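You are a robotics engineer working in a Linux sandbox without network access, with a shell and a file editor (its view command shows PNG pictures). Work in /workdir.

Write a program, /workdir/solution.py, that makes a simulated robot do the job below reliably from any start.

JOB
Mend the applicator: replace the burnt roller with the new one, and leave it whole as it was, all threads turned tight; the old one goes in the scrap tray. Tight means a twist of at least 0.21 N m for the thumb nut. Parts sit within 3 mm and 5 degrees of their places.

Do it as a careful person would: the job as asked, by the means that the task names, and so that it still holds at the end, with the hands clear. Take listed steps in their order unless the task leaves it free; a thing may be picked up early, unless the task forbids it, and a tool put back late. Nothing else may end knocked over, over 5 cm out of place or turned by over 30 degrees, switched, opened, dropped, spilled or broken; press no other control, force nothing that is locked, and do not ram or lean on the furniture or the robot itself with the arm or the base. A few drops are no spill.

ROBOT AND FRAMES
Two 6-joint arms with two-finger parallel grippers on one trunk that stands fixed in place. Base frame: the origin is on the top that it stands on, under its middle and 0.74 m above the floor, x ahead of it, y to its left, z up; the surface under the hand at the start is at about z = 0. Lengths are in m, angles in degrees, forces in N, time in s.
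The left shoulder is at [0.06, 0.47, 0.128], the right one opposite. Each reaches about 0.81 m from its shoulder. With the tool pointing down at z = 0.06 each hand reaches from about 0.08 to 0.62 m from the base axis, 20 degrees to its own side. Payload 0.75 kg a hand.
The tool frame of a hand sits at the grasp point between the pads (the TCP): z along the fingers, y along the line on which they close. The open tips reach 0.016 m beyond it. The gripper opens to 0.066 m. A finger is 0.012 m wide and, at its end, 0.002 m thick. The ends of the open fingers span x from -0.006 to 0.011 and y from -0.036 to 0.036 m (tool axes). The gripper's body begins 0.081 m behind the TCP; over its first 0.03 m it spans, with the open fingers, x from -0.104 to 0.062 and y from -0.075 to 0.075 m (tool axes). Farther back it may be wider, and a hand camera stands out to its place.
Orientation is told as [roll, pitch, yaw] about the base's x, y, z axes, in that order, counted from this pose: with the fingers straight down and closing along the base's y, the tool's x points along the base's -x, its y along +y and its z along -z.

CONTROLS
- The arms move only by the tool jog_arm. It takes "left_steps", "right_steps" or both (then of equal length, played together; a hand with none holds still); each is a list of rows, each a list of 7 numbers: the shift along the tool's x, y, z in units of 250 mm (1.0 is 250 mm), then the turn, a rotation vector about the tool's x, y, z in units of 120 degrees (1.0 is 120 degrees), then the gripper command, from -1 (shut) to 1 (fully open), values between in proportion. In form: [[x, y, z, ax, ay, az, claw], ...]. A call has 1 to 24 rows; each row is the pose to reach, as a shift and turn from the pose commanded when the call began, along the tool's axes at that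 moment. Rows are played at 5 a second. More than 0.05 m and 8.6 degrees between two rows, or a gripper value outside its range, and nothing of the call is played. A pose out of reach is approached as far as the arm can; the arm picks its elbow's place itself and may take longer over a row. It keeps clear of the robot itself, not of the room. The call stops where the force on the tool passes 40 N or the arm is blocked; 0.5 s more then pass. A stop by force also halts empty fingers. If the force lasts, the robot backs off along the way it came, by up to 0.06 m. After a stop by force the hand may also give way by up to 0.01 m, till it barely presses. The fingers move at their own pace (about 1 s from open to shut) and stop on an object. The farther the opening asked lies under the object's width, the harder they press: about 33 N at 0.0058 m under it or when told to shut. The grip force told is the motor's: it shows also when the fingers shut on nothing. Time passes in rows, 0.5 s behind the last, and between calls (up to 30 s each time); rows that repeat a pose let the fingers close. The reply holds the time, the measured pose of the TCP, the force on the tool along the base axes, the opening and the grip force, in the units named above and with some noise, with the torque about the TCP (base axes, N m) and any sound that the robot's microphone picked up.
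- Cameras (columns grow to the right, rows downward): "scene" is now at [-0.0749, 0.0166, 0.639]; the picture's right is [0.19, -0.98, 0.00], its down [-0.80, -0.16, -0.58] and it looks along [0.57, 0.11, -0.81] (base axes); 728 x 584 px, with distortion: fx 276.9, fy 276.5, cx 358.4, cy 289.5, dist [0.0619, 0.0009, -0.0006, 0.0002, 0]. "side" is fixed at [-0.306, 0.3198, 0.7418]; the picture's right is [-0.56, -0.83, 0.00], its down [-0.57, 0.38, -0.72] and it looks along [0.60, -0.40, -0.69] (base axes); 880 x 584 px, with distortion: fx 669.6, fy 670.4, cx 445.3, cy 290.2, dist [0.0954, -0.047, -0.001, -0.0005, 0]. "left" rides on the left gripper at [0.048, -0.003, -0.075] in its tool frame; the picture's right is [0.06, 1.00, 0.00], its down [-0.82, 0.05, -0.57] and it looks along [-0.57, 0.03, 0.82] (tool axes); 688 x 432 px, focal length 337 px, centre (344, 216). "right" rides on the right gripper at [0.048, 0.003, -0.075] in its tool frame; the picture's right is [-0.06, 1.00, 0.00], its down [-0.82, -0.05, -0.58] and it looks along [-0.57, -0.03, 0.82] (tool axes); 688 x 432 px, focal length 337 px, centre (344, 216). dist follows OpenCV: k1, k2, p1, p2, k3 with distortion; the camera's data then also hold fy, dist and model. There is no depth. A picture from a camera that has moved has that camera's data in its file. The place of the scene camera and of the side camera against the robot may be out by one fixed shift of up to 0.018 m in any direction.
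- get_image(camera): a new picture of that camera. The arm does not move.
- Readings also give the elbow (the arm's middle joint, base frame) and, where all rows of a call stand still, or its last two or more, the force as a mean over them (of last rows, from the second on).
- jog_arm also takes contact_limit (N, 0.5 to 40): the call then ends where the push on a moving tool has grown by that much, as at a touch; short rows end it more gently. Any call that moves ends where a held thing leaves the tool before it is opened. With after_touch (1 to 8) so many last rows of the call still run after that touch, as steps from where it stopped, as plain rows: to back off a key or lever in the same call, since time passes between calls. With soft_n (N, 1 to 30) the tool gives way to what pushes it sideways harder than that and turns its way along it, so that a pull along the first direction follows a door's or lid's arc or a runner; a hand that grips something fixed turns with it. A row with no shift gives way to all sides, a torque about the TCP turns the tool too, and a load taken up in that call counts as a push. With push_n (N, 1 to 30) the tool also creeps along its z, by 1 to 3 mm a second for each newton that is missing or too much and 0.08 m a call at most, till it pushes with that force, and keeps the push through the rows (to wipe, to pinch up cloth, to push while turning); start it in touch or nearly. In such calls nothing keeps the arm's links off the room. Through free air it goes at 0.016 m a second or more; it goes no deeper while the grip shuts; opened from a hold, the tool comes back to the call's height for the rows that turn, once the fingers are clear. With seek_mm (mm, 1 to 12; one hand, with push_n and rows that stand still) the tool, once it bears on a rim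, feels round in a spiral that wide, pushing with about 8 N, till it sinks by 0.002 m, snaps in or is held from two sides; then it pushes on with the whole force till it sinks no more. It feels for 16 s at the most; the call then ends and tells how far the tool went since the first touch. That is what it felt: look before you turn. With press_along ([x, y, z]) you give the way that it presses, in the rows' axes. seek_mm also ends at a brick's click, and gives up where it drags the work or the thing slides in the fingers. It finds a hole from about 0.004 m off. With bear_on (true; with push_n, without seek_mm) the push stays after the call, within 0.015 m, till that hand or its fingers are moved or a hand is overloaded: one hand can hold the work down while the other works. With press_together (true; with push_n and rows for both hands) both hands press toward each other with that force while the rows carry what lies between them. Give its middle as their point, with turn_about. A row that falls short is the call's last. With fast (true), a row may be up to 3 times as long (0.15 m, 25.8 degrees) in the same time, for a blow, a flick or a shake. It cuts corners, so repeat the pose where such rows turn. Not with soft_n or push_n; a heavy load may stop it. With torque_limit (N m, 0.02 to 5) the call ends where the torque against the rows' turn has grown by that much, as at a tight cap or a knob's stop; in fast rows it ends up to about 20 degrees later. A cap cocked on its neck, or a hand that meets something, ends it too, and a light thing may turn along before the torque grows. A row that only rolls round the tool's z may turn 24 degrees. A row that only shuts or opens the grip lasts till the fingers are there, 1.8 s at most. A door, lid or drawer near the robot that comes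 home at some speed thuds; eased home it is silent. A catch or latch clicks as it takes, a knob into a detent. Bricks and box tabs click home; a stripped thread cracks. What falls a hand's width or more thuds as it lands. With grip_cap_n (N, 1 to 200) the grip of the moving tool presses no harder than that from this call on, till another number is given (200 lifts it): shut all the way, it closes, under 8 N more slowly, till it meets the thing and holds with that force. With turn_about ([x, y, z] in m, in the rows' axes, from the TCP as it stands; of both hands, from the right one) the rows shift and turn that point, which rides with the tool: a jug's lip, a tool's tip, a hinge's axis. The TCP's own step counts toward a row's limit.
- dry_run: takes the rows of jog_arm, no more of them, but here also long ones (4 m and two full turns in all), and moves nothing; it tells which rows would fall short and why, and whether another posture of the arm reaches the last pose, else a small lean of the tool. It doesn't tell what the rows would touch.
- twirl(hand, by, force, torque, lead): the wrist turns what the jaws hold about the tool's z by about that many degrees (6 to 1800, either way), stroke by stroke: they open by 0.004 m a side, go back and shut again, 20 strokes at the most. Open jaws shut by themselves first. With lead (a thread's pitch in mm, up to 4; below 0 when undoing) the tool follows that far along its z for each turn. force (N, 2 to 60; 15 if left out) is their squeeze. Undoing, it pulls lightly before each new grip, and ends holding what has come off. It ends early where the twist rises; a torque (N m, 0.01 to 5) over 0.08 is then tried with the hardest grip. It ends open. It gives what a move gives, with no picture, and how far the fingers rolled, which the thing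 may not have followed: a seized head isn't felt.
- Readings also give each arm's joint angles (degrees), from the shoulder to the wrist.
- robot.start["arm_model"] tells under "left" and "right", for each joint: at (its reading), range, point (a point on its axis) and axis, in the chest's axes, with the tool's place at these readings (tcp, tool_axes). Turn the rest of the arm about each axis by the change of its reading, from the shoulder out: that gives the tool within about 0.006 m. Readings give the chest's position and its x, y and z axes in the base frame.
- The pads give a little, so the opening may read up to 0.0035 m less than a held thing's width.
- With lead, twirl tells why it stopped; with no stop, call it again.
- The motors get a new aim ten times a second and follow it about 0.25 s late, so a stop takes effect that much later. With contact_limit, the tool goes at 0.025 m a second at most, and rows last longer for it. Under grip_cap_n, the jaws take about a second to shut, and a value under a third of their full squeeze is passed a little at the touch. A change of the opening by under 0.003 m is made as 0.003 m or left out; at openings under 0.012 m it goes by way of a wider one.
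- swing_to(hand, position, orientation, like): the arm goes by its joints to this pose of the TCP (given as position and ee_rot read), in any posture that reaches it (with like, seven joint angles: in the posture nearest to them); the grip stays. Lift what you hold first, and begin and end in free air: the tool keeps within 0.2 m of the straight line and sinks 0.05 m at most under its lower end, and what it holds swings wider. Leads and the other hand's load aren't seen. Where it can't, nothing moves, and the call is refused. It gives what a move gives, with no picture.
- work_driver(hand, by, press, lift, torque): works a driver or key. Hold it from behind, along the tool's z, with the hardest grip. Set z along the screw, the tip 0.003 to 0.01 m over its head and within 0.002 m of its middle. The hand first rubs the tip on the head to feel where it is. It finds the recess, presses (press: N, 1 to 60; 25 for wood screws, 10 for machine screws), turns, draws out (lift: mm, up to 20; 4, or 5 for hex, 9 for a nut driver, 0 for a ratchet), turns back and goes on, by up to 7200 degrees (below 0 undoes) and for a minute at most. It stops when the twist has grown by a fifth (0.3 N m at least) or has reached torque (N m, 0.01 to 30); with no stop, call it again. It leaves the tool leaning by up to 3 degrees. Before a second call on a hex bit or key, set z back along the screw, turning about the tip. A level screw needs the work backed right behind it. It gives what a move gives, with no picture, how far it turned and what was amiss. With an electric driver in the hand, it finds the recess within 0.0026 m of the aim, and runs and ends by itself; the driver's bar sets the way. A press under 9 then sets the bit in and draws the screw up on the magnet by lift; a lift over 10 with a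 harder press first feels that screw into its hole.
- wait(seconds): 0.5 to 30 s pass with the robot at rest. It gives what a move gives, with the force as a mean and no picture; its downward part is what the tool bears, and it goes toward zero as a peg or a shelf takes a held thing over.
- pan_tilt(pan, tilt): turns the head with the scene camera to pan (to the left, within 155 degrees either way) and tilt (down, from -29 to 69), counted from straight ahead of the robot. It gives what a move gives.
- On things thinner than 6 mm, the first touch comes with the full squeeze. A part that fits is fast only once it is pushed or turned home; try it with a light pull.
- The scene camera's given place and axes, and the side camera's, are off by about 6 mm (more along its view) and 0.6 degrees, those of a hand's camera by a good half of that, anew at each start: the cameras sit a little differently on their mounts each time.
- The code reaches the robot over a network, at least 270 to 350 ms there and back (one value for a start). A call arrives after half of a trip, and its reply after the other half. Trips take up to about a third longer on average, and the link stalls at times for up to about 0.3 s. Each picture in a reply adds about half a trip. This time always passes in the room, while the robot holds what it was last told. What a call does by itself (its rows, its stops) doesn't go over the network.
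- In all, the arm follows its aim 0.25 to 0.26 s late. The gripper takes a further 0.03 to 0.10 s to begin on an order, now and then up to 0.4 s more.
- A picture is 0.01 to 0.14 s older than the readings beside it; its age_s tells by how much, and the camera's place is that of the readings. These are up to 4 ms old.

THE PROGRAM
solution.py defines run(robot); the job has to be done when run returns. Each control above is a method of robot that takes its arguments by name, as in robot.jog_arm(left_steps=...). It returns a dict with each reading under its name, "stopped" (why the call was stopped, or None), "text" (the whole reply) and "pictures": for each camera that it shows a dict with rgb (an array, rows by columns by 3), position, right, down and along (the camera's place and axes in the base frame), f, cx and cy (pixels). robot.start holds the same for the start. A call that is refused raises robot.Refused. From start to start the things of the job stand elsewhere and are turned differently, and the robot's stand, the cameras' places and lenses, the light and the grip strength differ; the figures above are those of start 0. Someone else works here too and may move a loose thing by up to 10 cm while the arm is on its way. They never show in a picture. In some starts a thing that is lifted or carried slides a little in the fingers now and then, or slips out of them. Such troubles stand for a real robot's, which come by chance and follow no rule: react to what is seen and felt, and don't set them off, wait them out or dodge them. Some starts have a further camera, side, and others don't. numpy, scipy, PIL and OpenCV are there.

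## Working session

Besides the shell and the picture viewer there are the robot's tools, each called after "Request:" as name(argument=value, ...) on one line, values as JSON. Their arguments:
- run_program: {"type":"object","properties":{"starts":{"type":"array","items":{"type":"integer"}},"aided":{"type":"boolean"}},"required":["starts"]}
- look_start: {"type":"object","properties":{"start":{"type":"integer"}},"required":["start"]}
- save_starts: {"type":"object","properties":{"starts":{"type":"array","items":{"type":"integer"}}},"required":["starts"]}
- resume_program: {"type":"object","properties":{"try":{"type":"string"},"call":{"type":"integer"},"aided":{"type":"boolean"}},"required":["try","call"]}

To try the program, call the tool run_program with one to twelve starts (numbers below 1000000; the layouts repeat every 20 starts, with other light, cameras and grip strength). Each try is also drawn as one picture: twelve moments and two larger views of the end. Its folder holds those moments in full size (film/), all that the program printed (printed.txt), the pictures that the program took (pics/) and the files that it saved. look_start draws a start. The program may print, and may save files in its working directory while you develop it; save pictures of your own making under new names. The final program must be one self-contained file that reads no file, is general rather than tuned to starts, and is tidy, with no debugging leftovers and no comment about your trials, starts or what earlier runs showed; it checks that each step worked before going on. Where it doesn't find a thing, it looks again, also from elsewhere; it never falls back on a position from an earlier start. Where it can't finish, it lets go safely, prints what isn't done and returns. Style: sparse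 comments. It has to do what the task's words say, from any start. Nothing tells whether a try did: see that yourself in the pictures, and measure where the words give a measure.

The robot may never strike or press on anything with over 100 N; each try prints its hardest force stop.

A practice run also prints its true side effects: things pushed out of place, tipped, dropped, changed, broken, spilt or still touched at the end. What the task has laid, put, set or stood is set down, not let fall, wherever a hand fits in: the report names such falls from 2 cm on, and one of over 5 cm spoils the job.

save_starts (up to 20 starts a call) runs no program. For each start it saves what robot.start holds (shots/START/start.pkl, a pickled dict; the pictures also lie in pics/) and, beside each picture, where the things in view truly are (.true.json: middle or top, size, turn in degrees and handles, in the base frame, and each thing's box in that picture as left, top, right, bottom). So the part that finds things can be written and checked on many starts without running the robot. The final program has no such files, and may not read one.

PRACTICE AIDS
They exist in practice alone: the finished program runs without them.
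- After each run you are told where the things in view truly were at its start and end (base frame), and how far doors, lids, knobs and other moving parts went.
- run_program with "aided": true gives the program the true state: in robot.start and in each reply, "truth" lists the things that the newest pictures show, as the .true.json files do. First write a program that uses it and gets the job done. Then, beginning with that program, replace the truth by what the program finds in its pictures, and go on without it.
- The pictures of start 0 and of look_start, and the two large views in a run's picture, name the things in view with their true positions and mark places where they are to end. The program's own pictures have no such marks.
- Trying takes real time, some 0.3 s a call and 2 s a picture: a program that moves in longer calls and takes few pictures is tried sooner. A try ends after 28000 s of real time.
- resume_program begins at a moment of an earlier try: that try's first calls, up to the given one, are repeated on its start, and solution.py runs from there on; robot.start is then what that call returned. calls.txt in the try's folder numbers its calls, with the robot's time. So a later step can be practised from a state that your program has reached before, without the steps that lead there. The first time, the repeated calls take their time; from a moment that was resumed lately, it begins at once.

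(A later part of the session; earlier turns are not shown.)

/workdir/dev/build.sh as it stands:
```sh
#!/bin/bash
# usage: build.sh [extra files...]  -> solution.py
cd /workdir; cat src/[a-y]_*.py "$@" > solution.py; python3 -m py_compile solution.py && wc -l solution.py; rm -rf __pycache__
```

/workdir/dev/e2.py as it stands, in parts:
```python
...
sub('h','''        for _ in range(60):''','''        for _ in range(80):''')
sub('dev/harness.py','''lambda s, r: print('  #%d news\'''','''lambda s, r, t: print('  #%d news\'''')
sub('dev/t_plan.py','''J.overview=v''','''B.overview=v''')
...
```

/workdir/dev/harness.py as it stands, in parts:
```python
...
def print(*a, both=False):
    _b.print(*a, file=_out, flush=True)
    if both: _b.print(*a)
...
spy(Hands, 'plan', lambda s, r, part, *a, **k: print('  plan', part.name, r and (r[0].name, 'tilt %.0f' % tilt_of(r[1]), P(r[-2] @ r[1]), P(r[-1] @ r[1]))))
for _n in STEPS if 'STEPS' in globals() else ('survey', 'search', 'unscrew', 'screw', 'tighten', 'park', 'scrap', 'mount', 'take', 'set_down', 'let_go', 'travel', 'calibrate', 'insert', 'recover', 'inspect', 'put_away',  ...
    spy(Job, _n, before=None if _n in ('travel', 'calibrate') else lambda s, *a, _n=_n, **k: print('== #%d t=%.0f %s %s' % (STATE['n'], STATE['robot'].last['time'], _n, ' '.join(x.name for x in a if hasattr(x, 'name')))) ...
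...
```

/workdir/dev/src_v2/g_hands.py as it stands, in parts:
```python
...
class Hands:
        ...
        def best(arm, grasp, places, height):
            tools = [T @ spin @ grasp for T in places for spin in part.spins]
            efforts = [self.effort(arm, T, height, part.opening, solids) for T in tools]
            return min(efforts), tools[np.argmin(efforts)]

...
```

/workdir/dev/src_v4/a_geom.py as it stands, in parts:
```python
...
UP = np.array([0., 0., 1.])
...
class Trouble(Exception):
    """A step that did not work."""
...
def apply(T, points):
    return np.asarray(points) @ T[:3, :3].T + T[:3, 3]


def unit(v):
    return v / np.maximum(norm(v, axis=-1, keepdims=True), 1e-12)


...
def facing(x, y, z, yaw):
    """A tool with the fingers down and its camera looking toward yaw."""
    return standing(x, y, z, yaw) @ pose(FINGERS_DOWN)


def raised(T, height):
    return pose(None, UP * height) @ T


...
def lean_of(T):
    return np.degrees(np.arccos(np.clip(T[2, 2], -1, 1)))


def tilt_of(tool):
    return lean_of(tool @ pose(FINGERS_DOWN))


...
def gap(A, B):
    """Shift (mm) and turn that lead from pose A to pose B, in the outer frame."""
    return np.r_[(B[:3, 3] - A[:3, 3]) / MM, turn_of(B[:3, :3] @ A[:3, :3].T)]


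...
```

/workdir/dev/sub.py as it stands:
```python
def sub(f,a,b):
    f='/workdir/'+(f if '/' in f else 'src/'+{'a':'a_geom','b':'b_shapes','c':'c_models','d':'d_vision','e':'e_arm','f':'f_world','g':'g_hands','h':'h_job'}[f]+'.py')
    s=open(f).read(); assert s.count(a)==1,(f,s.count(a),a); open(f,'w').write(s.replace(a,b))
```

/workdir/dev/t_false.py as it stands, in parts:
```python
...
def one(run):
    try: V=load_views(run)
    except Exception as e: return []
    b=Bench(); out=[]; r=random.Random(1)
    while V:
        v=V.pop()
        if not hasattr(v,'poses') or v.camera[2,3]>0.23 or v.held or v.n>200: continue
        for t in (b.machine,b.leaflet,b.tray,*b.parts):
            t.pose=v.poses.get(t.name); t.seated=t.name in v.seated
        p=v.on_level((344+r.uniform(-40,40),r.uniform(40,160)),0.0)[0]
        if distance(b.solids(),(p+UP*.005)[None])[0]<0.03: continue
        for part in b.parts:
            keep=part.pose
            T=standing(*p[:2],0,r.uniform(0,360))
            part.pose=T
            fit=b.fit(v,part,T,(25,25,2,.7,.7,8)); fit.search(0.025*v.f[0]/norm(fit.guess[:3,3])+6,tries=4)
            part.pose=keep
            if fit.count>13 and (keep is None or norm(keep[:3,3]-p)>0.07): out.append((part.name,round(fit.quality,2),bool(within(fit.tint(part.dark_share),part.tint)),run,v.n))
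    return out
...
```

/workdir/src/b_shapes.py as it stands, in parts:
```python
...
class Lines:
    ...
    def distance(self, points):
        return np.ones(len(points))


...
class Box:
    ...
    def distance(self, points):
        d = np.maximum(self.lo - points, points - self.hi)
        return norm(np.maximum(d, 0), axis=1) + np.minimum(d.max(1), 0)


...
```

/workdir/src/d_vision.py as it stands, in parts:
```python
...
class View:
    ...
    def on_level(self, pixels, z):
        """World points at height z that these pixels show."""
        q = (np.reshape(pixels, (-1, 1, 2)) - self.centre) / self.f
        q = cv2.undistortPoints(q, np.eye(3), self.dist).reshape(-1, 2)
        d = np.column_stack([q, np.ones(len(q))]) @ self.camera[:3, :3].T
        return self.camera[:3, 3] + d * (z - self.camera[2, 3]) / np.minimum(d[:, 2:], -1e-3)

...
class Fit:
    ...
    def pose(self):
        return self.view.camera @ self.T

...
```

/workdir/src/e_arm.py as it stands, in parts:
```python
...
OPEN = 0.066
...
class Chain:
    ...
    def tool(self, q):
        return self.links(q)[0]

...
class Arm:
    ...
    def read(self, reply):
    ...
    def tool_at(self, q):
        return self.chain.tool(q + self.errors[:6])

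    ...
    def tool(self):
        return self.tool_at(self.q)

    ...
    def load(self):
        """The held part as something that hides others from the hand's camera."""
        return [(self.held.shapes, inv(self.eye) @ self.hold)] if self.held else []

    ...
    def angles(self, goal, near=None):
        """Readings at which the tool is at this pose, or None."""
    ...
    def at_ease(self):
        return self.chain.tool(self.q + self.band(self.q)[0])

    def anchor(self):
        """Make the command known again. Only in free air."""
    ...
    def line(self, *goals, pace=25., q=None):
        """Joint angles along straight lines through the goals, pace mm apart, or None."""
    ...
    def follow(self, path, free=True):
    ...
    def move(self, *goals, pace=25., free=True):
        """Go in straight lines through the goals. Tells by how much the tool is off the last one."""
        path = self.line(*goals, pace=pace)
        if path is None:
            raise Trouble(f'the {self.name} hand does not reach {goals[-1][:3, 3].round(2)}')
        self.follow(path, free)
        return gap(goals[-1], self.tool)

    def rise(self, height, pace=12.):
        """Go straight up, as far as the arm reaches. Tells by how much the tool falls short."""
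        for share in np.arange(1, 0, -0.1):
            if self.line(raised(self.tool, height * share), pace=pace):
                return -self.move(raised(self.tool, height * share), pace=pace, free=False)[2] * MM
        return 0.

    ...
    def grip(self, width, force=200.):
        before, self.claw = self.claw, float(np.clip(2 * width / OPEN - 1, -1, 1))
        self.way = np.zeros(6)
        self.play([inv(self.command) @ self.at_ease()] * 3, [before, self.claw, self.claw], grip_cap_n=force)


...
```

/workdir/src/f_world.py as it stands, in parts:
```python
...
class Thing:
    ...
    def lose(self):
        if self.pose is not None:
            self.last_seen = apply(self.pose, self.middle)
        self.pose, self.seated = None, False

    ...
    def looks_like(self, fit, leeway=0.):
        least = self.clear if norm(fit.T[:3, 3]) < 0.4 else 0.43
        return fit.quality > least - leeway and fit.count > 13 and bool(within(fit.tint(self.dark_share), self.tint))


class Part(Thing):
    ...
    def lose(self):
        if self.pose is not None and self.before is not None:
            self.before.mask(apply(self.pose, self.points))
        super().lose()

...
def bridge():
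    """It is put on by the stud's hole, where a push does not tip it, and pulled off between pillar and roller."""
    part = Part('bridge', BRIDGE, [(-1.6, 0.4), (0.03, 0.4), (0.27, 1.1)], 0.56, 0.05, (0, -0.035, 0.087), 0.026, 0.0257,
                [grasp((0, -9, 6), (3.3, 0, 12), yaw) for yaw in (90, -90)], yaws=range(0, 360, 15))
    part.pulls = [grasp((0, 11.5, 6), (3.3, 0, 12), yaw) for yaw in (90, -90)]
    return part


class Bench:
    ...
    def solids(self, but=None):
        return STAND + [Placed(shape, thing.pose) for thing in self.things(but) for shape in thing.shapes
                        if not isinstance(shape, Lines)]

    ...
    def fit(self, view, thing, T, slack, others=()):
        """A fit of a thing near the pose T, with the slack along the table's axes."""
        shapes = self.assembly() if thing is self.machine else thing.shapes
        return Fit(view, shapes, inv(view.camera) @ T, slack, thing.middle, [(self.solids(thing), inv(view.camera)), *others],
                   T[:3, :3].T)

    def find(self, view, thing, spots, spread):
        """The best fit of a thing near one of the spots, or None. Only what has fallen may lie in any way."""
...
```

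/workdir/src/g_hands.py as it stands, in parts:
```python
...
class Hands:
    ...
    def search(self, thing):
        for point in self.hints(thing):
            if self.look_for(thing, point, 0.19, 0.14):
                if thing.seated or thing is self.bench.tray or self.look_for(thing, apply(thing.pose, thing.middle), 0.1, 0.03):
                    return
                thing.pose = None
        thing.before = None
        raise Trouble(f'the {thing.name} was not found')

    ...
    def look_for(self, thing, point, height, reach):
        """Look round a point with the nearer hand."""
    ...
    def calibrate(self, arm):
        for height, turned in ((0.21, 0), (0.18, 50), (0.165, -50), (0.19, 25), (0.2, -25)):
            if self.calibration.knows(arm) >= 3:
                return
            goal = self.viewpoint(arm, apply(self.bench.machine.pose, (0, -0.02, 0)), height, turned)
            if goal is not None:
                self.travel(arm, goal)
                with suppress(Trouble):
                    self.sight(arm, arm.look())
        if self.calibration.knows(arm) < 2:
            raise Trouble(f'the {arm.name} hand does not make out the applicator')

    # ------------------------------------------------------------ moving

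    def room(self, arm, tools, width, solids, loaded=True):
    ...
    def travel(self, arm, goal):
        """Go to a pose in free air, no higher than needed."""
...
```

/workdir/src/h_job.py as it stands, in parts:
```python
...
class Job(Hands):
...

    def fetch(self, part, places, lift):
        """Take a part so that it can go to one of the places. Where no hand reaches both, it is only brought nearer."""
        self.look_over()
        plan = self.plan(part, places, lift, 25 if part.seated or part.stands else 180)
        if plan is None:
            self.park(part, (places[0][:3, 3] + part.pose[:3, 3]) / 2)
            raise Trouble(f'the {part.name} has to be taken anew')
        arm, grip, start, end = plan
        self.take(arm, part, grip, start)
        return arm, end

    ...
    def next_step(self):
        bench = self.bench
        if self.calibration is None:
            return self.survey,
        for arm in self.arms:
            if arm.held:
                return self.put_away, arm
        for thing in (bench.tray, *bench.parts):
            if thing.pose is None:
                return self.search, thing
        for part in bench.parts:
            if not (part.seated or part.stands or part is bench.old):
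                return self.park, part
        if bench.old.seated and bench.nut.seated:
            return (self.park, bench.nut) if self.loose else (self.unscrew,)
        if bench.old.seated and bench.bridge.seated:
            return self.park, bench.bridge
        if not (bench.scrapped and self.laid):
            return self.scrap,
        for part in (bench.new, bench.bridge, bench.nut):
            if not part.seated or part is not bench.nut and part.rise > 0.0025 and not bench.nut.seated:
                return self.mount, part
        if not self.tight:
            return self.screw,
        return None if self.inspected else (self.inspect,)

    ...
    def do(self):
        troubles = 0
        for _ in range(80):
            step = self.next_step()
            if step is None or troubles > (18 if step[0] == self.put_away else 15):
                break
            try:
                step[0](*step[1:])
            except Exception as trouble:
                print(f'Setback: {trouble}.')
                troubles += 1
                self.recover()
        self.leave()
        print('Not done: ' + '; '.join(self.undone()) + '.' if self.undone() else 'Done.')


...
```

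```bash
cd /workdir && python3 - <<'E'
import pickle,glob,numpy as np
for f in sorted(glob.glob('/workdir/runs/0[12]*/log.pkl')):
    try: D=pickle.load(open(f,'rb'))
    except: continue
    if not isinstance(D,dict) or 'log' not in D: continue
    last={}
    for i,(n,kw,r) in enumerate(D['log']):
        for t in r.get('truth') or []:
            if t['name'] in('applicator leaflet','scrap tray') or 'applicator'==t['name'][-10:]:
              if 'centre' in t:
                c=np.r_[t['centre'][:2],t['yaw']/1000]
                if t['name'] in last and np.abs(c-last[t['name']][0]).max()>0.003: print(f[14:32],t['name'],'between',last[t['name']][1],i+1,last[t['name']][0],c)
                last[t['name']]=c,i+1
E
```

```text
021_start1000/log. applicator leaflet between 82 83 [ 0.5    0.078 -0.079] [ 0.503  0.079 -0.078]
023_start30005/log applicator leaflet between 127 128 [ 0.623  0.088 -0.082] [ 0.642  0.091 -0.085]
024_start1011/log. applicator leaflet between 129 130 [ 0.469  0.041 -0.095] [ 0.498  0.048 -0.089]
```

```bash
cd /workdir && for x in "021_start1000 7[6-9]|8[0-4]" "023_start30005 12[2-9]" "024_start1011 12[4-9]|13[01]"; do set -- $x; echo "--- $1"; grep -E "#($2) |DROP" runs/$1/detail.txt | cut -c1-220; done
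```

```text
--- 021_start1000
   #77 right to [277.7 -91.3 176.6 | yaw -90.1 lean 0.1] miss [ 0.3  0.4  0.8 -0.2  0.  -0.1] F [-5.9, -9.1, -3.4] w 50.6
  #78 sight right q 0.69 n 578 x [ 0.1  0.5 -0.9  0.2  0.  -0.1] [277.6 -45.3 -0.7 | yaw -0.1 lean 0.1] [ 0.   0.5 -0.7  0.1  0.  -0. ]
   #79 right to [277.6 -91.6 161.2 | yaw -90.1 lean 0.1] miss [ 0.2 -1.2 -0.7 -0.2  0.2  0. ] F [0.2, 0.6, 4.9] w 50.6
   #80 right to [277.6 -91.6 138.2 | yaw -90.1 lean 0.1] miss [-0.3 -1.2  0.2  0.2 -0.2 -0.1] F [0.2, 0.5, 6.0] w 50.6
   #81 right to [277.6 -91.6 126.2 | yaw -90.1 lean 0.1] miss [-0.2 -0.   0.4  0.1 -0.2 -0. ] F [1.0, 1.4, 4.6] w 50.6
   #82 right grip w 31.1 F 32.5 at [277.0 -91.5 126.6 | yaw -90.0 lean 0.3]
   #83 jog_arm {} -> None | ['heard: thud']
DROP #83 thumb nut at [278.3 -91.1 152.1 | yaw -90.3 lean 0.5]
!! #84 Trouble in follow: the thumb nut slipped from the fingers
== #84 t=198 recover 
DROP #178 new roller at [331.0 -239.8 96.4 | yaw -148.9 lean 0.9]
DROP #83 thumb nut at [278.3 -91.1 152.1 | yaw -90.3 lean 0.5]
!! #84 Trouble in follow: the thumb nut slipped from the fingers
DROP #178 new roller at [331.0 -239.8 96.4 | yaw -148.9 lean 0.9]
--- 023_start30005
   #122 left to [333.2 60.2 106.2 | yaw 90.1 lean 0.1] miss [ 0.7  0.4  0.2 -0.1  0.1  0. ] F [2.5, -2.3, 5.7] w 55.5
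   #123 left to [333.2 60.2 83.2 | yaw 90.1 lean 0.1] miss [ 0.7  1.   0.7  0.1 -0.1 -0.1] F [3.0, -1.6, 4.8] w 55.5
   #124 left to [333.2 60.2 71.2 | yaw 90.1 lean 0.1] miss [ 0.5  0.4  1.  -0.  -0.1  0.1] F [1.9, -2.9, 5.5] w 55.5
   #125 left grip w 35.7 F 33.4 at [333.4 61.1 71.9 | yaw 90.3 lean 0.2]
   #126 left to [333.4 61.1 155.9 | yaw 90.3 lean 0.2] miss [-0.1  1.5 -5.5  0.6  0.4  0.4] F [0.6, 0.8, -11.9] w 35.7
  #127 hold burnt roller q 0.71 n 254 x [ 0.2 -0.1  0.1 -0.4 -1.4 -0. ]  in tool [ 0.4  0.1 37.7] [ 0.027 -0.007 -1.   ] true [0.329, 0.061] z [0.114, 0.166] yaw -89.0 tilt 1 is [333.1 63.5 112.6 | yaw -89.4 lean 0.8]
DROP #128 burnt roller at [354.7 141.6 172.6 | yaw 107.4 lean 0.7]
!! #129 Trouble in follow: the burnt roller slipped from the fingers
== #129 t=274 recover 
DROP #128 burnt roller at [354.7 141.6 172.6 | yaw 107.4 lean 0.7]
!! #129 Trouble in follow: the burnt roller slipped from the fingers
--- 024_start1011
   #124 left to [233.0 -41.2 106.4 | yaw 105.8 lean 10.0] miss [ 0.6 -0.6  1.7 -0.3 -0.1  0. ] F [-4.9, 14.3, -0.2] w 56.0
   #125 left to [233.0 -41.2 83.4 | yaw 105.8 lean 10.0] miss [ 0.7  0.8  0.2 -0.3 -0.2  0.1] F [1.7, -3.2, 5.4] w 56.0
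   #126 left to [233.0 -41.2 71.4 | yaw 105.8 lean 10.0] miss [-0.   0.6  0.1 -0.3 -0.1 -0.1] F [1.2, -1.7, 4.5] w 56.0
   #127 left grip w 34.6 F 32.2 at [233.1 -40.7 70.9 | yaw 105.6 lean 10.3]
   #128 left to [233.1 -40.7 154.9 | yaw 105.6 lean 10.3] miss [-0.6  0.4 -7.5  0.7  0.2  0. ] F [0.2, -1.2, -12.1] w 34.6
  #129 hold burnt roller q 0.69 n 275 x [ 0.3  0.1  0.1 -0.1 -1.1  0.1]  in tool [ 7.4  0.1 36.1] [-0.16   0.    -0.987] true [0.23, -0.039] z [0.11, 0.163] yaw -90.0 tilt 0 is [232.3 -39.0 110.5 | yaw -74.2 lean 0.4]
DROP #130 burnt roller at [239.4 78.1 187.6 | yaw 112.5 lean 5.8]
!! #131 Trouble in follow: the burnt roller slipped from the fingers
== #131 t=290 recover 
DROP #332 thumb nut at [158.5 -195.6 102.1 | yaw -110.7 lean 0.4]
DROP #130 burnt roller at [239.4 78.1 187.6 | yaw 112.5 lean 5.8]
!! #131 Trouble in follow: the burnt roller slipped from the fingers
DROP #332 thumb nut at [158.5 -195.6 102.1 | yaw -110.7 lean 0.4]
```

```bash
cd /workdir/dev && python3 - <<'E'
s=open('t_false.py').read()
s=s.replace("""        p=v.on_level((344+r.uniform(-40,40),r.uniform(40,160)),0.0)[0]
        if distance(b.solids(),(p+UP*.005)[None])[0]<0.03: continue
""","""        for _ in range(30):
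            p=v.on_level((344+r.uniform(-280,280),r.uniform(20,130)),0.0)[0]
            if distance(b.solids(),(p+UP*.005)[None])[0]>0.045 and p[0]>0.03: break
        else: continue
""").replace("round(fit.quality,2)","round(float(fit.quality),2)").replace("[::2]","[::3]")
open('t_false.py','w').write(s)
E
OMP_NUM_THREADS=1 timeout 560 python3 t_false.py
```

```text
new roller 113 [0.29, 0.23, 0.21, 0.2, 0.19, 0.17, 0.15, 0.15] tint ok [(0.23, True, '024_start1013', 143), (0.21, True, '021_start1003', 192), (0.2, True, '020_start37', 150), (0.17, True, '021_start1003', 111), (0.15, True, '021_start1003', 143)]
burnt roller 113 [0.24, 0.23, 0.22, 0.19, 0.18, 0.17, 0.16, 0.16] tint ok [(0.16, True, '021_start1003', 143), (0.13, True, '021_start1000', 147)]
thumb nut 108 [0.36, 0.26, 0.25, 0.21, 0.19, 0.19, 0.18, 0.17] tint ok []
bridge 110 [0.2, 0.2, 0.19, 0.17, 0.15, 0.13, 0.13, 0.12] tint ok []
```

```bash
cd /workdir/dev && cp -r ../src src_v5 && cat sub.py && python3 - <<'E'
from sub import sub
# leeway where the place is known
sub('f',"""    def find(self, view, thing, spots, spread):""","""    def find(self, view, thing, spots, spread, leeway=0.):""")
sub('f',"return fits[0] if fits and thing.looks_like(fits[0]) else None","return fits[0] if fits and thing.looks_like(fits[0], leeway) else None")
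sub('g',"fit = bench.find(view, thing, spots, 0.65 * step)","fit = bench.find(view, thing, spots, 0.65 * step, 0.06 if thing.pose is not None else 0.)")
sub('g',"""        if not thing.looks_like(fit):
            thing.lose()""","""        if not thing.looks_like(fit, 0.08):
            thing.lose()""")
# rows that fall short
sub('e',"""            stopped = self.read(self.robot.jog_arm(**{self.name + '_steps': rows}, **options))['stopped']
        except self.robot.Refused as reason:
            raise Trouble(f'a move was refused: {reason}') from None
        self.command = self.chain.tool(self.q) if stopped else self.command @ step
        self.anchored = self.anchored and not stopped
""","""            reply = self.read(self.robot.jog_arm(**{self.name + '_steps': rows}, **options))
        except self.robot.Refused as reason:
            raise Trouble(f'a move was refused: {reason}') from None
        stopped, short = reply['stopped'], 'out of reach' in reply['text']
        self.command = self.chain.tool(self.q) if stopped else self.at_ease() if short else self.command @ step
        self.anchored = self.anchored and not (stopped or short)
""")
sub('e',"""        if free:
            self.drift = self.drift + 0.35 * np.clip(path[-1] - self.q, -1, 1)
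""","""        if free and norm(gap(self.tool_at(path[-1]), self.tool)[:3]) > 15:
            self.anchored = False
        elif free:
            self.drift = self.drift + 0.35 * np.clip(path[-1] - self.q, -1, 1)
""")
sub('g',"""        arm.follow(best[1])
""","""        arm.follow(best[1])
        if not arm.anchored:
            arm.anchor()
""")
sub('g',"""        if arm.move(raised(goal, 0.012), pace=8, free=False)[2] > 5 or arm.move(goal, pace=4, free=False)[2] > 5:
            raise Trouble(f'the fingers do not get down beside the {part.name}')
""","""        for height, pace in ((0.012, 8), (0, 4)):
            if (np.abs(arm.move(raised(goal, height), pace=pace, free=False)[:3]) > (7, 7, 5)).any():
                raise Trouble(f'the fingers do not get down beside the {part.name}')
""")
# margins
sub('e','''    def angles(self, goal, near=None):
        """Readings at which the tool is at this pose, or None."""''','''    def angles(self, goal, near=None, spare=0.):
        """Readings at which the tool is at this pose, with so many degrees to spare, or None."""''')
sub('e',"margin = np.array([5, 3, 22, 5, 3, 5])","margin = np.array([5, 3, 22, 5, 3, 5]) + spare")
sub('e',"""        for height in np.arange(start - step, -0.012, -step):
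            miss =""","""        for height in np.arange(start - step, -0.012, -step):
            if self.line(raised(goal, height)) is None:
                break
            miss =""")
sub('g',"low = arm.angles(tool) if tilt_of(tool) < 56 else None","low = arm.angles(tool, spare=5) if tilt_of(tool) < 56 else None")
sub('g',"""        return np.exp(-room / 0.006).sum() / 25 + 3 * (25 / (high[2] - 11)) ** 2 + (low[5] / 170) ** 4 + (tilt_of(tool) / 22) ** 2
""","""        strain = 3 * (25 / (high[2] - 11)) ** 2 + (low[5] / 170) ** 4 + (tilt_of(tool) / 22) ** 2
        shunned = sum(np.exp(-((gap(tool, T) / (90, 90, 300, 30, 30, 30)) ** 2).sum()) for T in arm.setbacks)
        return np.exp(-room / 0.006).sum() / 25 + strain + 0.7 * shunned
""")
sub('e',"""        self.read(start)
""","""        self.setbacks = []  # poses at which a step did not work
        self.read(start)
""")
sub('h',"""            if arm.tool[2, 3] < 0.2:
""","""            if arm.tool[2, 3] < 0.2:
                arm.setbacks.append(arm.tool)
""")
E
grep -n "def main\|argv" t_plan.py | head; cat t_plan.py | head -60
```

```text
def sub(f,a,b):
    f='/workdir/'+(f if '/' in f else 'src/'+{'a':'a_geom','b':'b_shapes','c':'c_models','d':'d_vision','e':'e_arm','f':'f_world','g':'g_hands','h':'h_job'}[f]+'.py')
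    s=open(f).read(); assert s.count(a)==1,(f,s.count(a),a); open(f,'w').write(s.replace(a,b))
19:  for s in map(int,sys.argv[1:]):
from lib import *
import time
class R: pass
def P(T): return '[%.0f %.0f %.0f | yaw %.0f tilt %.0f]' % (*(T[:3, 3] / MM), yaw_of(T@pose(FINGERS_DOWN)), tilt_of(T))
def make(s):
    r=R(); r.start=pickle.load(open(f'../shots/{s}/start.pkl','rb')); J=Job(r); B=J.bench; tr=true_things(s)
    B.set_machine(standing(*tr['burnt roller']['centre'][:2]))
    t=tr['applicator leaflet']; B.leaflet.pose=standing(*t['centre'][:2],0,t['yaw'])@standing(0,-.0965)
    t=tr['scrap tray']; B.tray.pose=standing(*t['centre'][:2],0,t['yaw']); B.new.pose=standing(*tr['new roller']['centre'][:2])
    v=View(r.start['pictures']['scene']); f=Fit(v,WHOLE,inv(v.camera)@B.machine.pose,(10,10,10,.5,.5,.5)).search(20); v.camera=B.machine.pose@inv(f.T); B.overview=v
    B.bare=lambda m,r: not any(x.hides(m[None],v.camera[:3,3])[0] for x in B.solids())
    return J,B
def parkplan(J,part):
    near = 0.7 * J.bench.machine.pose[:3, 3] + 0.3 * J.nearest_arm(part.pose[:3, 3]).shoulder
    for k,places in enumerate(J.free_spots(part, near)):
        if p := J.plan(part, places, 0.065): return p,k
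    return None,k
if __name__=='__main__':
  for s in map(int,sys.argv[1:]):
    J,B=make(s); line='%2d '%s; t=time.time()
    for part,kind in ((B.nut,'park'),(B.bridge,'park'),(B.old,'tray'),(B.new,'seat'),(B.bridge,'seat'),(B.nut,'seat')):
        k=0
        if kind=='park': p,k=parkplan(J,part)
        else: p=J.plan(part,[levelled(B.tray.pose,.004) if kind=='tray' else B.machine.pose@part.seat],part.entry+.02 if kind=='seat' else .065,25)
        if p is None: line+=' %s %s NONE'%(part.name,kind); break
        a,g,st,en=p; part.pose=en; part.seated=kind=='seat'
        line+=' | %s t%.0f'%(a.name[0],tilt_of(g))+(' b%d (%.0f %.0f)'%(k,*en[:2,3]*1000) if kind=='park' else '')
    print(line,'%.0fs'%(time.time()-t))
```

```bash
cd /workdir/dev && python3 - <<'E'
from sub import sub
sub('f',"for yaw in (90, -90)], yaws=range(0, 360, 15))","for yaw in (90, -90)], (90,), range(0, 360, 15))")
sub('g',"""            if self.look_for(thing, point, 0.19, 0.14):
                if thing.seated or thing is self.bench.tray or self.look_for(thing, apply(thing.pose, thing.middle), 0.1, 0.03):
                    return
                thing.pose = None
""","""            with suppress(Trouble):
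                if self.look_for(thing, point, 0.19, 0.14) and (
                        thing.seated or thing is self.bench.tray
                        or self.look_for(thing, apply(thing.pose, thing.middle), 0.1, 0.03)):
                    return
            thing.pose = None
""")
sub('h','''    def fetch(self, part''','''    def tip_over(self, part):
        """Push a part that stands on its long edge onto its face."""
        solids, ways = self.bench.solids(part), []
        for arm, sign, yaw in product(self.arms, (1, -1), (90, -90)):
            way = sign * unit(part.pose[:3, 2] * [1, 1, 0])
            start = facing(*apply(part.pose, part.middle) + 0.022 * (UP - way), np.degrees(np.arctan2(way[1], way[0])) + yaw)
            blocked = distance(solids, apply(part.pose, part.points) + 0.022 * way).min() < 0
            ways.append((self.effort(arm, start, 0.05, 0., solids) + 5 * blocked, arm, start, way))
        effort, arm, start, way = min(ways, key=lambda x: x[0])
        part.lose()
        if effort == np.inf:
            raise Trouble(f'no hand can tip the {part.name} over')
        self.travel(arm, raised(start, 0.05))
        arm.grip(0, 10)
        arm.move(raised(start, 0.015), pace=10)
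        arm.move(start, pose(None, 0.032 * way) @ start, pace=3, free=False)
        arm.rise(0.05)
        arm.grip(OPEN)

    def fetch(self, part''')
sub('h',"""                return self.park, part
""","""                return self.tip_over if part is bench.bridge and lean_of(part.pose) > 65 else self.park, part
""")
sub('h',"troubles += 1","troubles += 5 if step[0] == self.search else 1")
sub('dev/harness.py',"'look_for', 'leave')","'look_for', 'leave', 'tip_over')")
E
(OMP_NUM_THREADS=1 python3 t_plan.py 0 1 2 3 4 5 6 7 8 9 > /tmp/p1 & OMP_NUM_THREADS=1 python3 t_plan.py 10 11 12 13 14 15 16 17 18 19 > /tmp/p2; wait; cat /tmp/p1 /tmp/p2); cd ..; dev/build.sh dev/harness.py
```

```text
 0  | r t0 b0 (170 -240) | r t0 b0 (80 -150) | l t10 | r t0 | r t0 | r t0 3s
 1  | r t0 b0 (110 -150) | r t0 b0 (80 -270) | l t10 | r t0 | r t0 | r t0 3s
 2  | r t0 b0 (170 -180) | r t0 b0 (200 -300) | l t0 | r t10 | r t0 | r t0 3s
 3  | r t0 b0 (80 -240) | r t0 b0 (200 -300) | l t10 | r t0 | r t0 | r t0 3s
 4  | r t0 b0 (170 -180) | r t0 b0 (230 -300) | l t0 | r t10 | r t0 | r t0 3s
 5  | l t0 b0 (170 210) | l t0 b0 (110 120) | l t0 | l t10 | l t0 | l t0 4s
 6  | r t0 b0 (140 -210) | r t0 b0 (230 -330) | l t10 | r t0 | r t0 | r t0 3s
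 7  | r t0 b0 (170 -210) | r t0 b0 (260 -330) | l t0 | r t0 | r t0 | r t0 4s
 8  | r t0 b0 (110 -180) | r t0 b0 (260 -330) | l t10 | r t0 | r t0 | r t0 4s
 9  | r t0 b0 (140 -240) | r t0 b0 (260 -300) | l t10 | l t10 | r t0 | r t0 4s
10  | r t0 b0 (170 -180) | r t0 b0 (290 -270) | l t0 | l t10 | r t0 | r t0 4s
11  | r t0 b0 (140 -240) | r t0 b0 (230 -330) | l t10 | r t0 | r t0 | r t0 3s
12  | r t0 b0 (170 -240) | r t0 b0 (290 -300) | l t10 | r t0 | r t0 | r t0 4s
13  | r t0 b0 (170 -240) | r t0 b0 (290 -300) | l t10 | r t0 | r t0 | r t0 4s
14  | r t0 b0 (140 -210) | r t0 b0 (320 -360) | l t10 | r t0 | r t0 | r t0 3s
15  | r t0 b0 (230 -210) | r t0 b0 (350 -270) | l t10 | r t10 | r t0 | r t0 4s
16  | r t0 b0 (200 -180) | r t0 b0 (260 -300) | l t10 | r t10 | r t0 | r t0 3s
17  | r t0 b0 (170 -180) | r t0 b0 (290 -270) | l t0 | l t10 | r t0 | r t0 3s
18  | r t0 b0 (170 -240) | r t0 b0 (80 -150) | l t10 | r t0 | r t0 | r t0 4s
19  | r t0 b0 (170 -240) | r t0 b0 (80 -150) | l t10 | r t0 | r t0 | r t0 3s
1816 solution.py
```

Request:
run_program(starts=[1013,1012,40002,1003], aided=true)

```text
start 1013: the program ran to its end; ended at 830 s after 395 calls; force stops 0; side effects: none; picture: runs/025_start1013/film.png
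truly, at the start (base frame, m): new roller middle [0.038, -0.13, 0.026], turned 144.0 degrees; bearing bridge middle [0.28, -0.075, 0.093], turned -90.0 degrees; thumb nut middle [0.28, -0.086, 0.109], turned -90.0 degrees; burnt roller middle [0.28, -0.04, 0.06], turned -90.0 degrees; scrap tray top [0.356, 0.253, 0.004], turned -67.0 degrees; scrap tray middle [0.356, 0.253, 0.015], turned -67.0 degrees; applicator leaflet middle [0.559, -0.139, 0.133], turned -83.0 degrees
truly, at the end (base frame, m): new roller middle [0.28, -0.04, 0.06], turned 14.0 degrees; bearing bridge middle [0.28, -0.075, 0.093], turned -90.0 degrees; thumb nut middle [0.28, -0.086, 0.109], turned 42.0 degrees; burnt roller middle [0.358, 0.249, 0.03], turned -7.0 degrees; scrap tray top [0.356, 0.253, 0.004], turned -67.0 degrees; scrap tray middle [0.356, 0.253, 0.015], turned -67.0 degrees
drops {('new roller', False): 200, ('burnt roller', True): 68}
DROP #131 burnt roller at [288.7 -43.9 124.2 | yaw 104.5 lean 9.8]
!! #132 Trouble in follow: the burnt roller slipped from the fingers
!! #149 Trouble in follow: the burnt roller slipped from the fingers
!! #189 Trouble in spot: the new roller is not where it was
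calls 395 pictures 63 cpu 47 time 830.2 MB 411 sys 1

start 1012: the program ran to its end; ended at 713 s after 355 calls; force stops 0; side effects: none; picture: runs/025_start1012/film.png
truly, at the start (base frame, m): new roller middle [0.124, -0.061, 0.026], turned 85.0 degrees; bearing bridge middle [0.28, -0.075, 0.093], turned -90.0 degrees; thumb nut middle [0.28, -0.086, 0.109], turned -90.0 degrees; burnt roller middle [0.28, -0.04, 0.06], turned -90.0 degrees; scrap tray top [0.285, 0.223, 0.004], turned -98.0 degrees; applicator leaflet middle [0.545, 0.016, 0.133], turned -97.0 degrees; scrap tray middle [0.285, 0.223, 0.015], turned -98.0 degrees
truly, at the end (base frame, m): new roller middle [0.28, -0.04, 0.06], turned 179.0 degrees; bearing bridge middle [0.28, -0.075, 0.093], turned -90.0 degrees; thumb nut middle [0.28, -0.086, 0.109], turned 87.0 degrees; burnt roller middle [0.289, 0.219, 0.03], turned -83.0 degrees; scrap tray top [0.285, 0.223, 0.004], turned -98.0 degrees; scrap tray middle [0.285, 0.223, 0.015], turned -98.0 degrees
drops {('burnt roller', True): 92, ('bridge', True): 157}
DROP #101 bridge at [153.3 -117.4 119.5 | yaw -107.1 lean 0.4]
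!! #102 Trouble in follow: the bridge slipped from the fingers
DROP #128 burnt roller at [275.7 -35.5 138.9 | yaw 105.6 lean 9.9]
!! #129 Trouble in follow: the burnt roller slipped from the fingers
!! #219 Trouble in take: the fingers missed the bridge
calls 355 pictures 55 cpu 52 time 712.7 MB 410 sys 1

start 40002: the program ran to its end; ended at 681 s after 358 calls; force stops 0; side effects: none; picture: runs/025_start40002/film.png
truly, at the start (base frame, m): new roller middle [0.325, -0.265, 0.026], turned 16.0 degrees; bearing bridge middle [0.28, -0.025, 0.093], turned -90.0 degrees; thumb nut middle [0.28, -0.036, 0.109], turned -90.0 degrees; burnt roller middle [0.28, 0.01, 0.06], turned -90.0 degrees; scrap tray top [0.159, 0.186, 0.004], turned -124.0 degrees; scrap tray middle [0.159, 0.186, 0.015], turned -124.0 degrees; applicator leaflet middle [0.567, 0.093, 0.133], turned -91.0 degrees
truly, at the end (base frame, m): new roller middle [0.28, 0.01, 0.06], turned -168.0 degrees; bearing bridge middle [0.28, -0.025, 0.093], turned -90.0 degrees; thumb nut middle [0.28, -0.036, 0.109], turned 3.0 degrees; burnt roller middle [0.161, 0.181, 0.03], turned -79.0 degrees; scrap tray top [0.159, 0.186, 0.004], turned -124.0 degrees; scrap tray middle [0.159, 0.186, 0.015], turned -124.0 degrees
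drops {('new roller', False): 186}
DROP #161 new roller at [338.6 -170.9 168.1 | yaw -134.9 lean 9.1]
!! #162 Trouble in follow: the new roller slipped from the fingers
calls 358 pictures 51 cpu 33 time 680.7 MB 377 sys 1

start 1003: the program ran to its end; ended at 789 s after 408 calls; force stops 0; side effects: none; picture: runs/025_start1003/film.png
truly, at the start (base frame, m): new roller middle [0.298, -0.224, 0.026], turned -58.0 degrees; bearing bridge middle [0.18, -0.075, 0.093], turned -90.0 degrees; thumb nut middle [0.18, -0.086, 0.109], turned -90.0 degrees; burnt roller middle [0.18, -0.04, 0.06], turned -90.0 degrees; scrap tray top [0.228, 0.222, 0.004], turned -122.0 degrees; applicator leaflet middle [0.472, -0.036, 0.133], turned -92.0 degrees; scrap tray middle [0.228, 0.222, 0.015], turned -122.0 degrees
truly, at the end (base frame, m): new roller middle [0.18, -0.04, 0.06], turned -46.0 degrees; bearing bridge middle [0.18, -0.075, 0.093], turned -90.0 degrees; thumb nut middle [0.18, -0.086, 0.109], turned 130.0 degrees; burnt roller middle [0.231, 0.217, 0.03], turned -62.0 degrees; scrap tray top [0.228, 0.222, 0.004], turned -122.0 degrees; scrap tray middle [0.228, 0.222, 0.015], turned -122.0 degrees; applicator leaflet middle [0.472, -0.036, 0.133], turned -92.0 degrees
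drops {('new roller', False): 89, ('bridge', False): 108}
DROP #156 new roller at [302.6 -225.3 151.0 | yaw -135.1 lean 1.6]
!! #157 Trouble in follow: the new roller slipped from the fingers
DROP #263 bridge at [205.0 -247.6 116.3 | yaw -135.3 lean 0.2]
!! #264 Trouble in follow: the bridge slipped from the fingers
calls 408 pictures 65 cpu 45 time 788.7 MB 409 sys 1
```

```bash
cd /workdir && grep -n "^==\|^!!\|find\|DROP\|news\|spot" runs/025_start1012/detail.txt | sed -n 10,75p | cut -c1-230; grep -B14 -A6 "#219 Trouble" runs/025_start1012/detail.txt | head -40 | cut -c1-220
```

```text
60:== #88 t=203 let_go right
62:  #91 spot thumb nut q 0.67 n 91 x [ 0.8  1.5  0.6  0.2 -0.1 -0. ] [200.8 -238.4 0.6 | yaw 60.0 lean 0.2] [-1.63  0.   -0.16] true [0.205, -0.244] z [0.0, 0.02] yaw -18.0 tilt 0
63:== #91 t=206 park bridge
65:== #91 t=206 take right bridge
74:== #100 t=222 set_down right
76:DROP #101 bridge at [153.3 -117.4 119.5 | yaw -107.1 lean 0.4]
77:!! #102 Trouble in follow: the bridge slipped from the fingers
79:== #102 t=226 recover 
81:== #104 t=230 search bridge
83:  #106 news [[179.0, -122.0, 20.0], [182.0, -251.0, 20.0], [235.0, -407.0, 20.0]]
84:== #106 t=233 look_for bridge
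86:  #109 find bridge q 0.87 n 144 x [-0.1 -0.5  3.5  0.2 -0.1 -2.9] [184.9 -120.3 3.5 | yaw -17.9 lean 0.2] [ 185. -120.   10.] true [0.194, -0.125] z [0.0, 0.02] yaw -109.0 tilt 9
87:== #109 t=238 look_for bridge
89:  #112 find bridge q 0.82 n 158 x [-0.4 -1.5  4.7  0.4 -0.2 -2.8] [184.7 -120.2 4.7 | yaw -17.8 lean 0.5] [ 185. -120.   11.] true [0.194, -0.125] z [0.0, 0.02] yaw -109.0 tilt 9
90:== #112 t=248 scrap 
91:== #112 t=248 fetch burnt roller
94:== #114 t=256 take left burnt roller
107:DROP #128 burnt roller at [275.7 -35.5 138.9 | yaw 105.6 lean 9.9]
108:!! #129 Trouble in follow: the burnt roller slipped from the fingers
110:== #129 t=289 recover 
112:== #131 t=293 search burnt roller
114:  #133 news []
115:== #133 t=297 look_for burnt roller
119:== #136 t=303 scrap 
120:== #136 t=303 fetch burnt roller
123:== #138 t=308 take left burnt roller
134:  #149 spot scrap tray q 0.85 n 108 x [ 1.2 -2.5 -0.3 -0.5 -0.6  1. ] [280.7 224.5 -2.7 | yaw 82.6 lean 0.8] [-1.17  0.8   0.  ] true [0.285, 0.223] z [0.0, 0.03] yaw -98.0 tilt 0
135:== #149 t=331 set_down left
146:== #157 t=343 let_go left
148:  #160 spot burnt roller q 0.64 n 214 x [ 0.7 -1.2  1.8 -0.2 -0.  -0. ] [281.4 223.2 5.8 | yaw -37.4 lean 0.2] [-1.08  0.33  0.27] true [0.289, 0.219] z [0.004, 0.056] yaw -83.0 tilt 0
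149:== #160 t=347 mount new roller
150:== #160 t=347 fetch new roller
153:== #162 t=351 take right new roller
155:  #165 spot new roller q 0.47 n 161 x [ 0.7 -1.2  0.2 -0.1 -0.2 -0. ] [120.9 -60.9 0.2 | yaw 0.1 lean 0.1] [-0.25 -0.06 -0.13] true [0.124, -0.061] z [0.0, 0.052] yaw 85.0 tilt 0
157:  #167 spot new roller q 0.53 n 195 x [-0.4  0.6 -0.1 -0.1  0.1 -0.1] [120.4 -60.4 0.2 | yaw 0.1 lean 0.1] [-0.2  -0.07 -0.14] true [0.124, -0.061] z [0.0, 0.052] yaw 85.0 tilt 0
196:== #204 t=413 let_go right
200:== #207 t=416 mount bridge
201:== #207 t=416 fetch bridge
204:== #209 t=421 take right bridge
206:  #212 spot bridge q 0.89 n 118 x [-0.5 -0.1 -0.1  0.3 -0.2 -0.1] [190.3 -123.7 4.6 | yaw -18.8 lean 0.8] [-0.29  0.2   0.63] true [0.194, -0.125] z [0.0, 0.02] yaw -109.0 tilt 9
208:  #214 spot bridge q 0.87 n 144 x [-0.   0.1 -0.1  0.6 -0.3  0.2] [190.3 -123.5 4.5 | yaw -18.7 lean 1.5] [-0.25  0.2   0.62] true [0.194, -0.125] z [0.0, 0.02] yaw -109.0 tilt 9
213:!! #219 Trouble in take: the fingers missed the bridge
215:== #219 t=438 recover 
217:== #221 t=442 search bridge
219:  #223 news [[168.0, -60.0, 20.0], [205.0, -148.0, 20.0], [164.0, -175.0, 20.0]]
220:== #223 t=446 look_for bridge
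222:  #226 find bridge q 0.77 n 126 x [-0.1 -1.7 -2.4 -0.   0.2 -4. ] [175.1 -61.9 -2.4 | yaw -19.0 lean 0.2] [175. -62.   4.] true [0.179, -0.063] z [0.0, 0.012] yaw -110.0 tilt 0
223:== #226 t=451 look_for bridge
225:  #229 find bridge q 0.79 n 153 x [ 0.9 -0.1 -0.7 -0.  -0.  -3.9] [175.4 -62.3 -0.7 | yaw -18.9 lean 0.0] [175. -62.   5.] true [0.179, -0.063] z [0.0, 0.012] yaw -110.0 tilt 0
226:== #229 t=461 mount bridge
227:== #229 t=461 fetch bridge
230:== #231 t=470 take right bridge
232:  #234 spot bridge q 0.85 n 119 x [-0.1  0.2 -0.6 -0.  -0.   0. ] [175.3 -62.1 -1.4 | yaw -18.9 lean 0.0] [-0.47  0.21  0.64] true [0.179, -0.063] z [0.0, 0.012] yaw -110.0 tilt 0
234:  #236 spot bridge q 0.84 n 147 x [-0.1  0.1  0.8  0.1 -0.   0. ] [175.2 -62.0 -0.6 | yaw -18.9 lean 0.1] [-0.4   0.2   0.62] true [0.179, -0.063] z [0.0, 0.012] yaw -110.0 tilt 0
260:== #260 t=512 let_go right
264:== #263 t=516 mount thumb nut
265:== #263 t=516 fetch thumb nut
268:== #265 t=521 take right thumb nut
270:  #268 spot thumb nut q 0.58 n 73 x [-0.2 -0.9  0.3  0.1 -0.2 -0.1] [203.9 -243.1 0.9 | yaw 58.8 lean 0.4] [-1.66  0.01 -0.13] true [0.205, -0.244] z [0.0, 0.02] yaw -18.0 tilt 0
272:  #270 spot thumb nut q 0.56 n 88 x [ 0.3  0.  -0.4  0.  -0.2 -0.1] [204.2 -243.1 0.5 | yaw 58.7 lean 0.6] [-1.77  0.02 -0.12] true [0.205, -0.244] z [0.0, 0.02] yaw -18.0 tilt 0
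290:== #286 t=556 let_go right
294:== #289 t=560 screw 
338:== #353 t=709 inspect 
340:== #355 t=713 leave 
343:DROP #101 bridge at [153.3 -117.4 119.5 | yaw -107.1 lean 0.4]
344:!! #102 Trouble in follow: the bridge slipped from the fingers
  #207 on_pins new roller q 0.62 n 182 x [ 0.2 -0.   0.9 -0.2  0.  -0. ] [275.6 -36.8 34.5 | yaw 0.7 lean 0.1] [-0.38 -0.06 -0.11] true [0.28, -0.04] z [0.034, 0.086] yaw 179.0 tilt 0
== #207 t=416 mount bridge
== #207 t=416 fetch bridge
   #208 right to [150.1 -279.9 260.0 | yaw -135.0 lean 0.0] miss [-0.6 -0.2  3.9  0.5 -0.4  0.1] F [4.4, 7.4, 4.8] w 55.6
  plan bridge ('right', 'tilt 0', '[188.9 -129.2 22.7 | yaw -108.7 lean 0.5]', '[275.8 -77.8 104.4 | yaw -89.3 lean 0.4]')
== #209 t=421 take right bridge
   #211 right to [188.5 -129.8 112.7 | yaw -108.7 lean 0.5] miss [-1.   0.5  0.8  0.4 -0.1 -0.3] F [-4.8, -11.9, -1.5] w 65.6
  #212 spot bridge q 0.89 n 118 x [-0.5 -0.1 -0.1  0.3 -0.2 -0.1] [190.3 -123.7 4.6 | yaw -18.8 lean 0.8] [-0.29  0.2   0.63] true [0.194, -0.125] z [0.0, 0.02] yaw -109.0 tilt 9
   #213 right to [188.0 -130.0 77.5 | yaw -108.8 lean 0.8] miss [-0.4 -0.4  1.2  0.4 -0.1 -0.2] F [0.2, 3.6, 6.6] w 65.6
  #214 spot bridge q 0.87 n 144 x [-0.   0.1 -0.1  0.6 -0.3  0.2] [190.3 -123.5 4.5 | yaw -18.7 lean 1.5] [-0.25  0.2   0.62] true [0.194, -0.125] z [0.0, 0.02] yaw -109.0 tilt 9
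   #216 right to [188.3 -129.3 57.4 | yaw -108.6 lean 1.5] miss [ 0.1  0.1  0.8 -0.1 -0.   0. ] F [0.1, 2.9, 5.4] w 45.6
   #217 right to [188.3 -129.3 34.4 | yaw -108.6 lean 1.5] miss [ 0.6  0.6 -0.1 -0.1 -0.  -0. ] F [0.6, 3.9, 6.2] w 45.6
   #218 right to [188.3 -129.3 22.4 | yaw -108.6 lean 1.5] miss [ 0.6  1.   0.2  0.  -0.1  0.1] F [1.4, 3.4, 4.9] w 45.6
   #219 right grip w 0.0 F 25.5 at [189.8 -128.6 22.6 | yaw -108.5 lean 1.6]
!! #219 Trouble in take: the fingers missed the bridge
Setback: the fingers missed the bridge.
== #219 t=438 recover 
   #221 right to [191.1 -128.4 72.6 | yaw -108.4 lean 1.7] miss [ 0.6  0.1 -0.2 -0.  -0.   0.1] F [-1.0, -2.4, -8.5] w 44.6
== #221 t=442 search bridge
   #222 right to [150.1 -279.9 260.0 | yaw -135.0 lean 0.0] miss [ 0.2 -1.2  0.4  0.2 -0.2  0.1] F [-0.7, 1.4, -7.9] w 44.6
  #223 news [[168.0, -60.0, 20.0], [205.0, -148.0, 20.0], [164.0, -175.0, 20.0]]
--
   #348 roll 2 q7 -47.2 twist 0.09 w 30.5 [277.5 -83.0 118.0 | yaw -71.9 lean 0.2]
   #349 roll 2 q7 -46.0 twist 0.21 w 30.5 [277.5 -82.9 118.0 | yaw -73.1 lean 0.1]
   #350 roll 2 q7 -44.8 twist 0.23 w 30.2 [277.3 -82.7 118.0 | yaw -74.3 lean 0.1]
   #351 roll 2 q7 -43.4 twist 0.35 w 30.2 [277.3 -82.5 118.0 | yaw -75.7 lean 0.1]
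   #353 right to [277.1 -82.9 158.0 | yaw -75.8 lean 0.1] miss [ 0.1 -0.2  1.2  0.2 -0.1 -0. ] F [0.1, -0.1, -6.8] w 50.2
== #353 t=709 inspect 
   #354 right to [150.1 -279.9 260.0 | yaw -135.0 lean 0.0] miss [-0.  -0.4  2.   0.   0.   0.2] F [5.0, 7.9, 6.3] w 50.2
== #355 t=713 leave 
Done.
drops {('burnt roller', True): 92, ('bridge', True): 157}
DROP #101 bridge at [153.3 -117.4 119.5 | yaw -107.1 lean 0.4]
!! #102 Trouble in follow: the bridge slipped from the fingers
DROP #128 burnt roller at [275.7 -35.5 138.9 | yaw 105.6 lean 9.9]
!! #129 Trouble in follow: the burnt roller slipped from the fingers
!! #219 Trouble in take: the fingers missed the bridge
calls 355 pictures 55 cpu 52 time 712.7 MB 410 sys 1
```

View /workdir/runs/025_start1012/film.png

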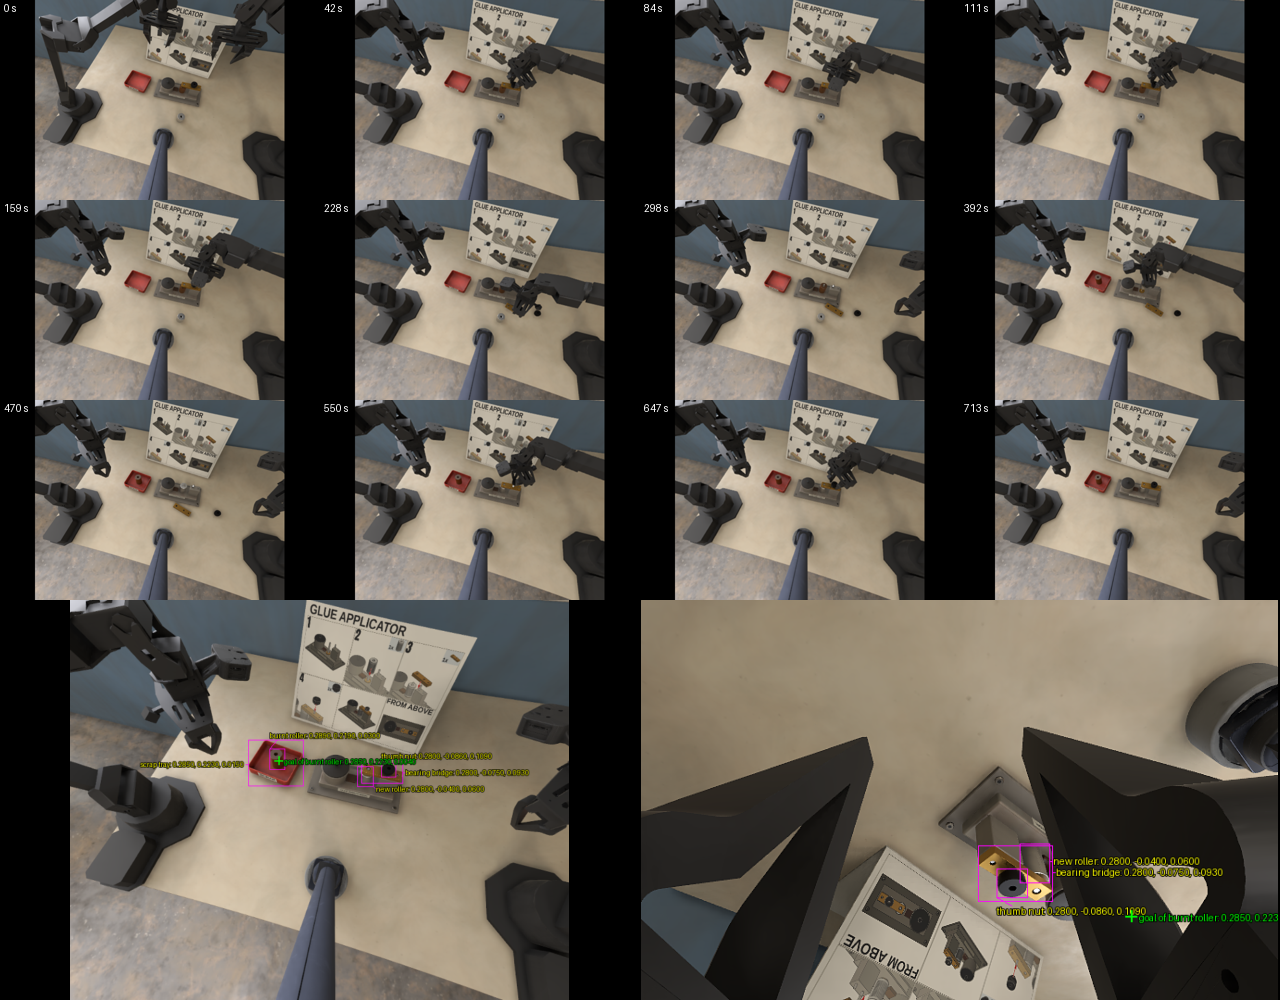

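Request:
save_starts(starts=[1012])

```text
shots/1012: start.pkl, pics/000_scene.true.json, pics/000_right.true.json, pics/000_left.true.json, pics/000_side.true.json
```

```bash
cd /workdir && grep -n "^==\|^!!\|find\|DROP\|news" runs/024_start1012/detail.txt | sed -n 10,24p | cut -c1-230; sed -n 100,108p runs/024_start1012/calls.txt | cut -c1-150
```

```text
64:== #89 t=204 let_go right
67:== #92 t=208 park bridge
69:== #92 t=208 take right bridge
78:== #101 t=224 set_down right
79:DROP #102 bridge at [151.9 -116.8 118.7 | yaw -106.5 lean 0.5]
80:!! #103 Trouble in follow: the bridge slipped from the fingers
82:== #103 t=228 recover 
84:== #105 t=232 search bridge
86:  #107 news [[174.0, -109.0, 20.0], [218.0, -222.0, 20.0], [184.0, -251.0, 20.0], [239.0, -410.0, 20.0]]
87:== #107 t=235 look_for bridge
89:  #110 find bridge: none
90:== #110 t=241 look_for bridge
92:  #113 find bridge: none
93:== #113 t=249 look_for bridge
95:  #116 find bridge: none
100 223.6 s jog_arm
101 223.9 s get_image
102 226.4 s jog_arm
103 228.4 s jog_arm
104 230.4 s jog_arm
105 232.4 s jog_arm
106 235.4 s jog_arm
107 235.9 s get_image
108 238.2 s jog_arm
```

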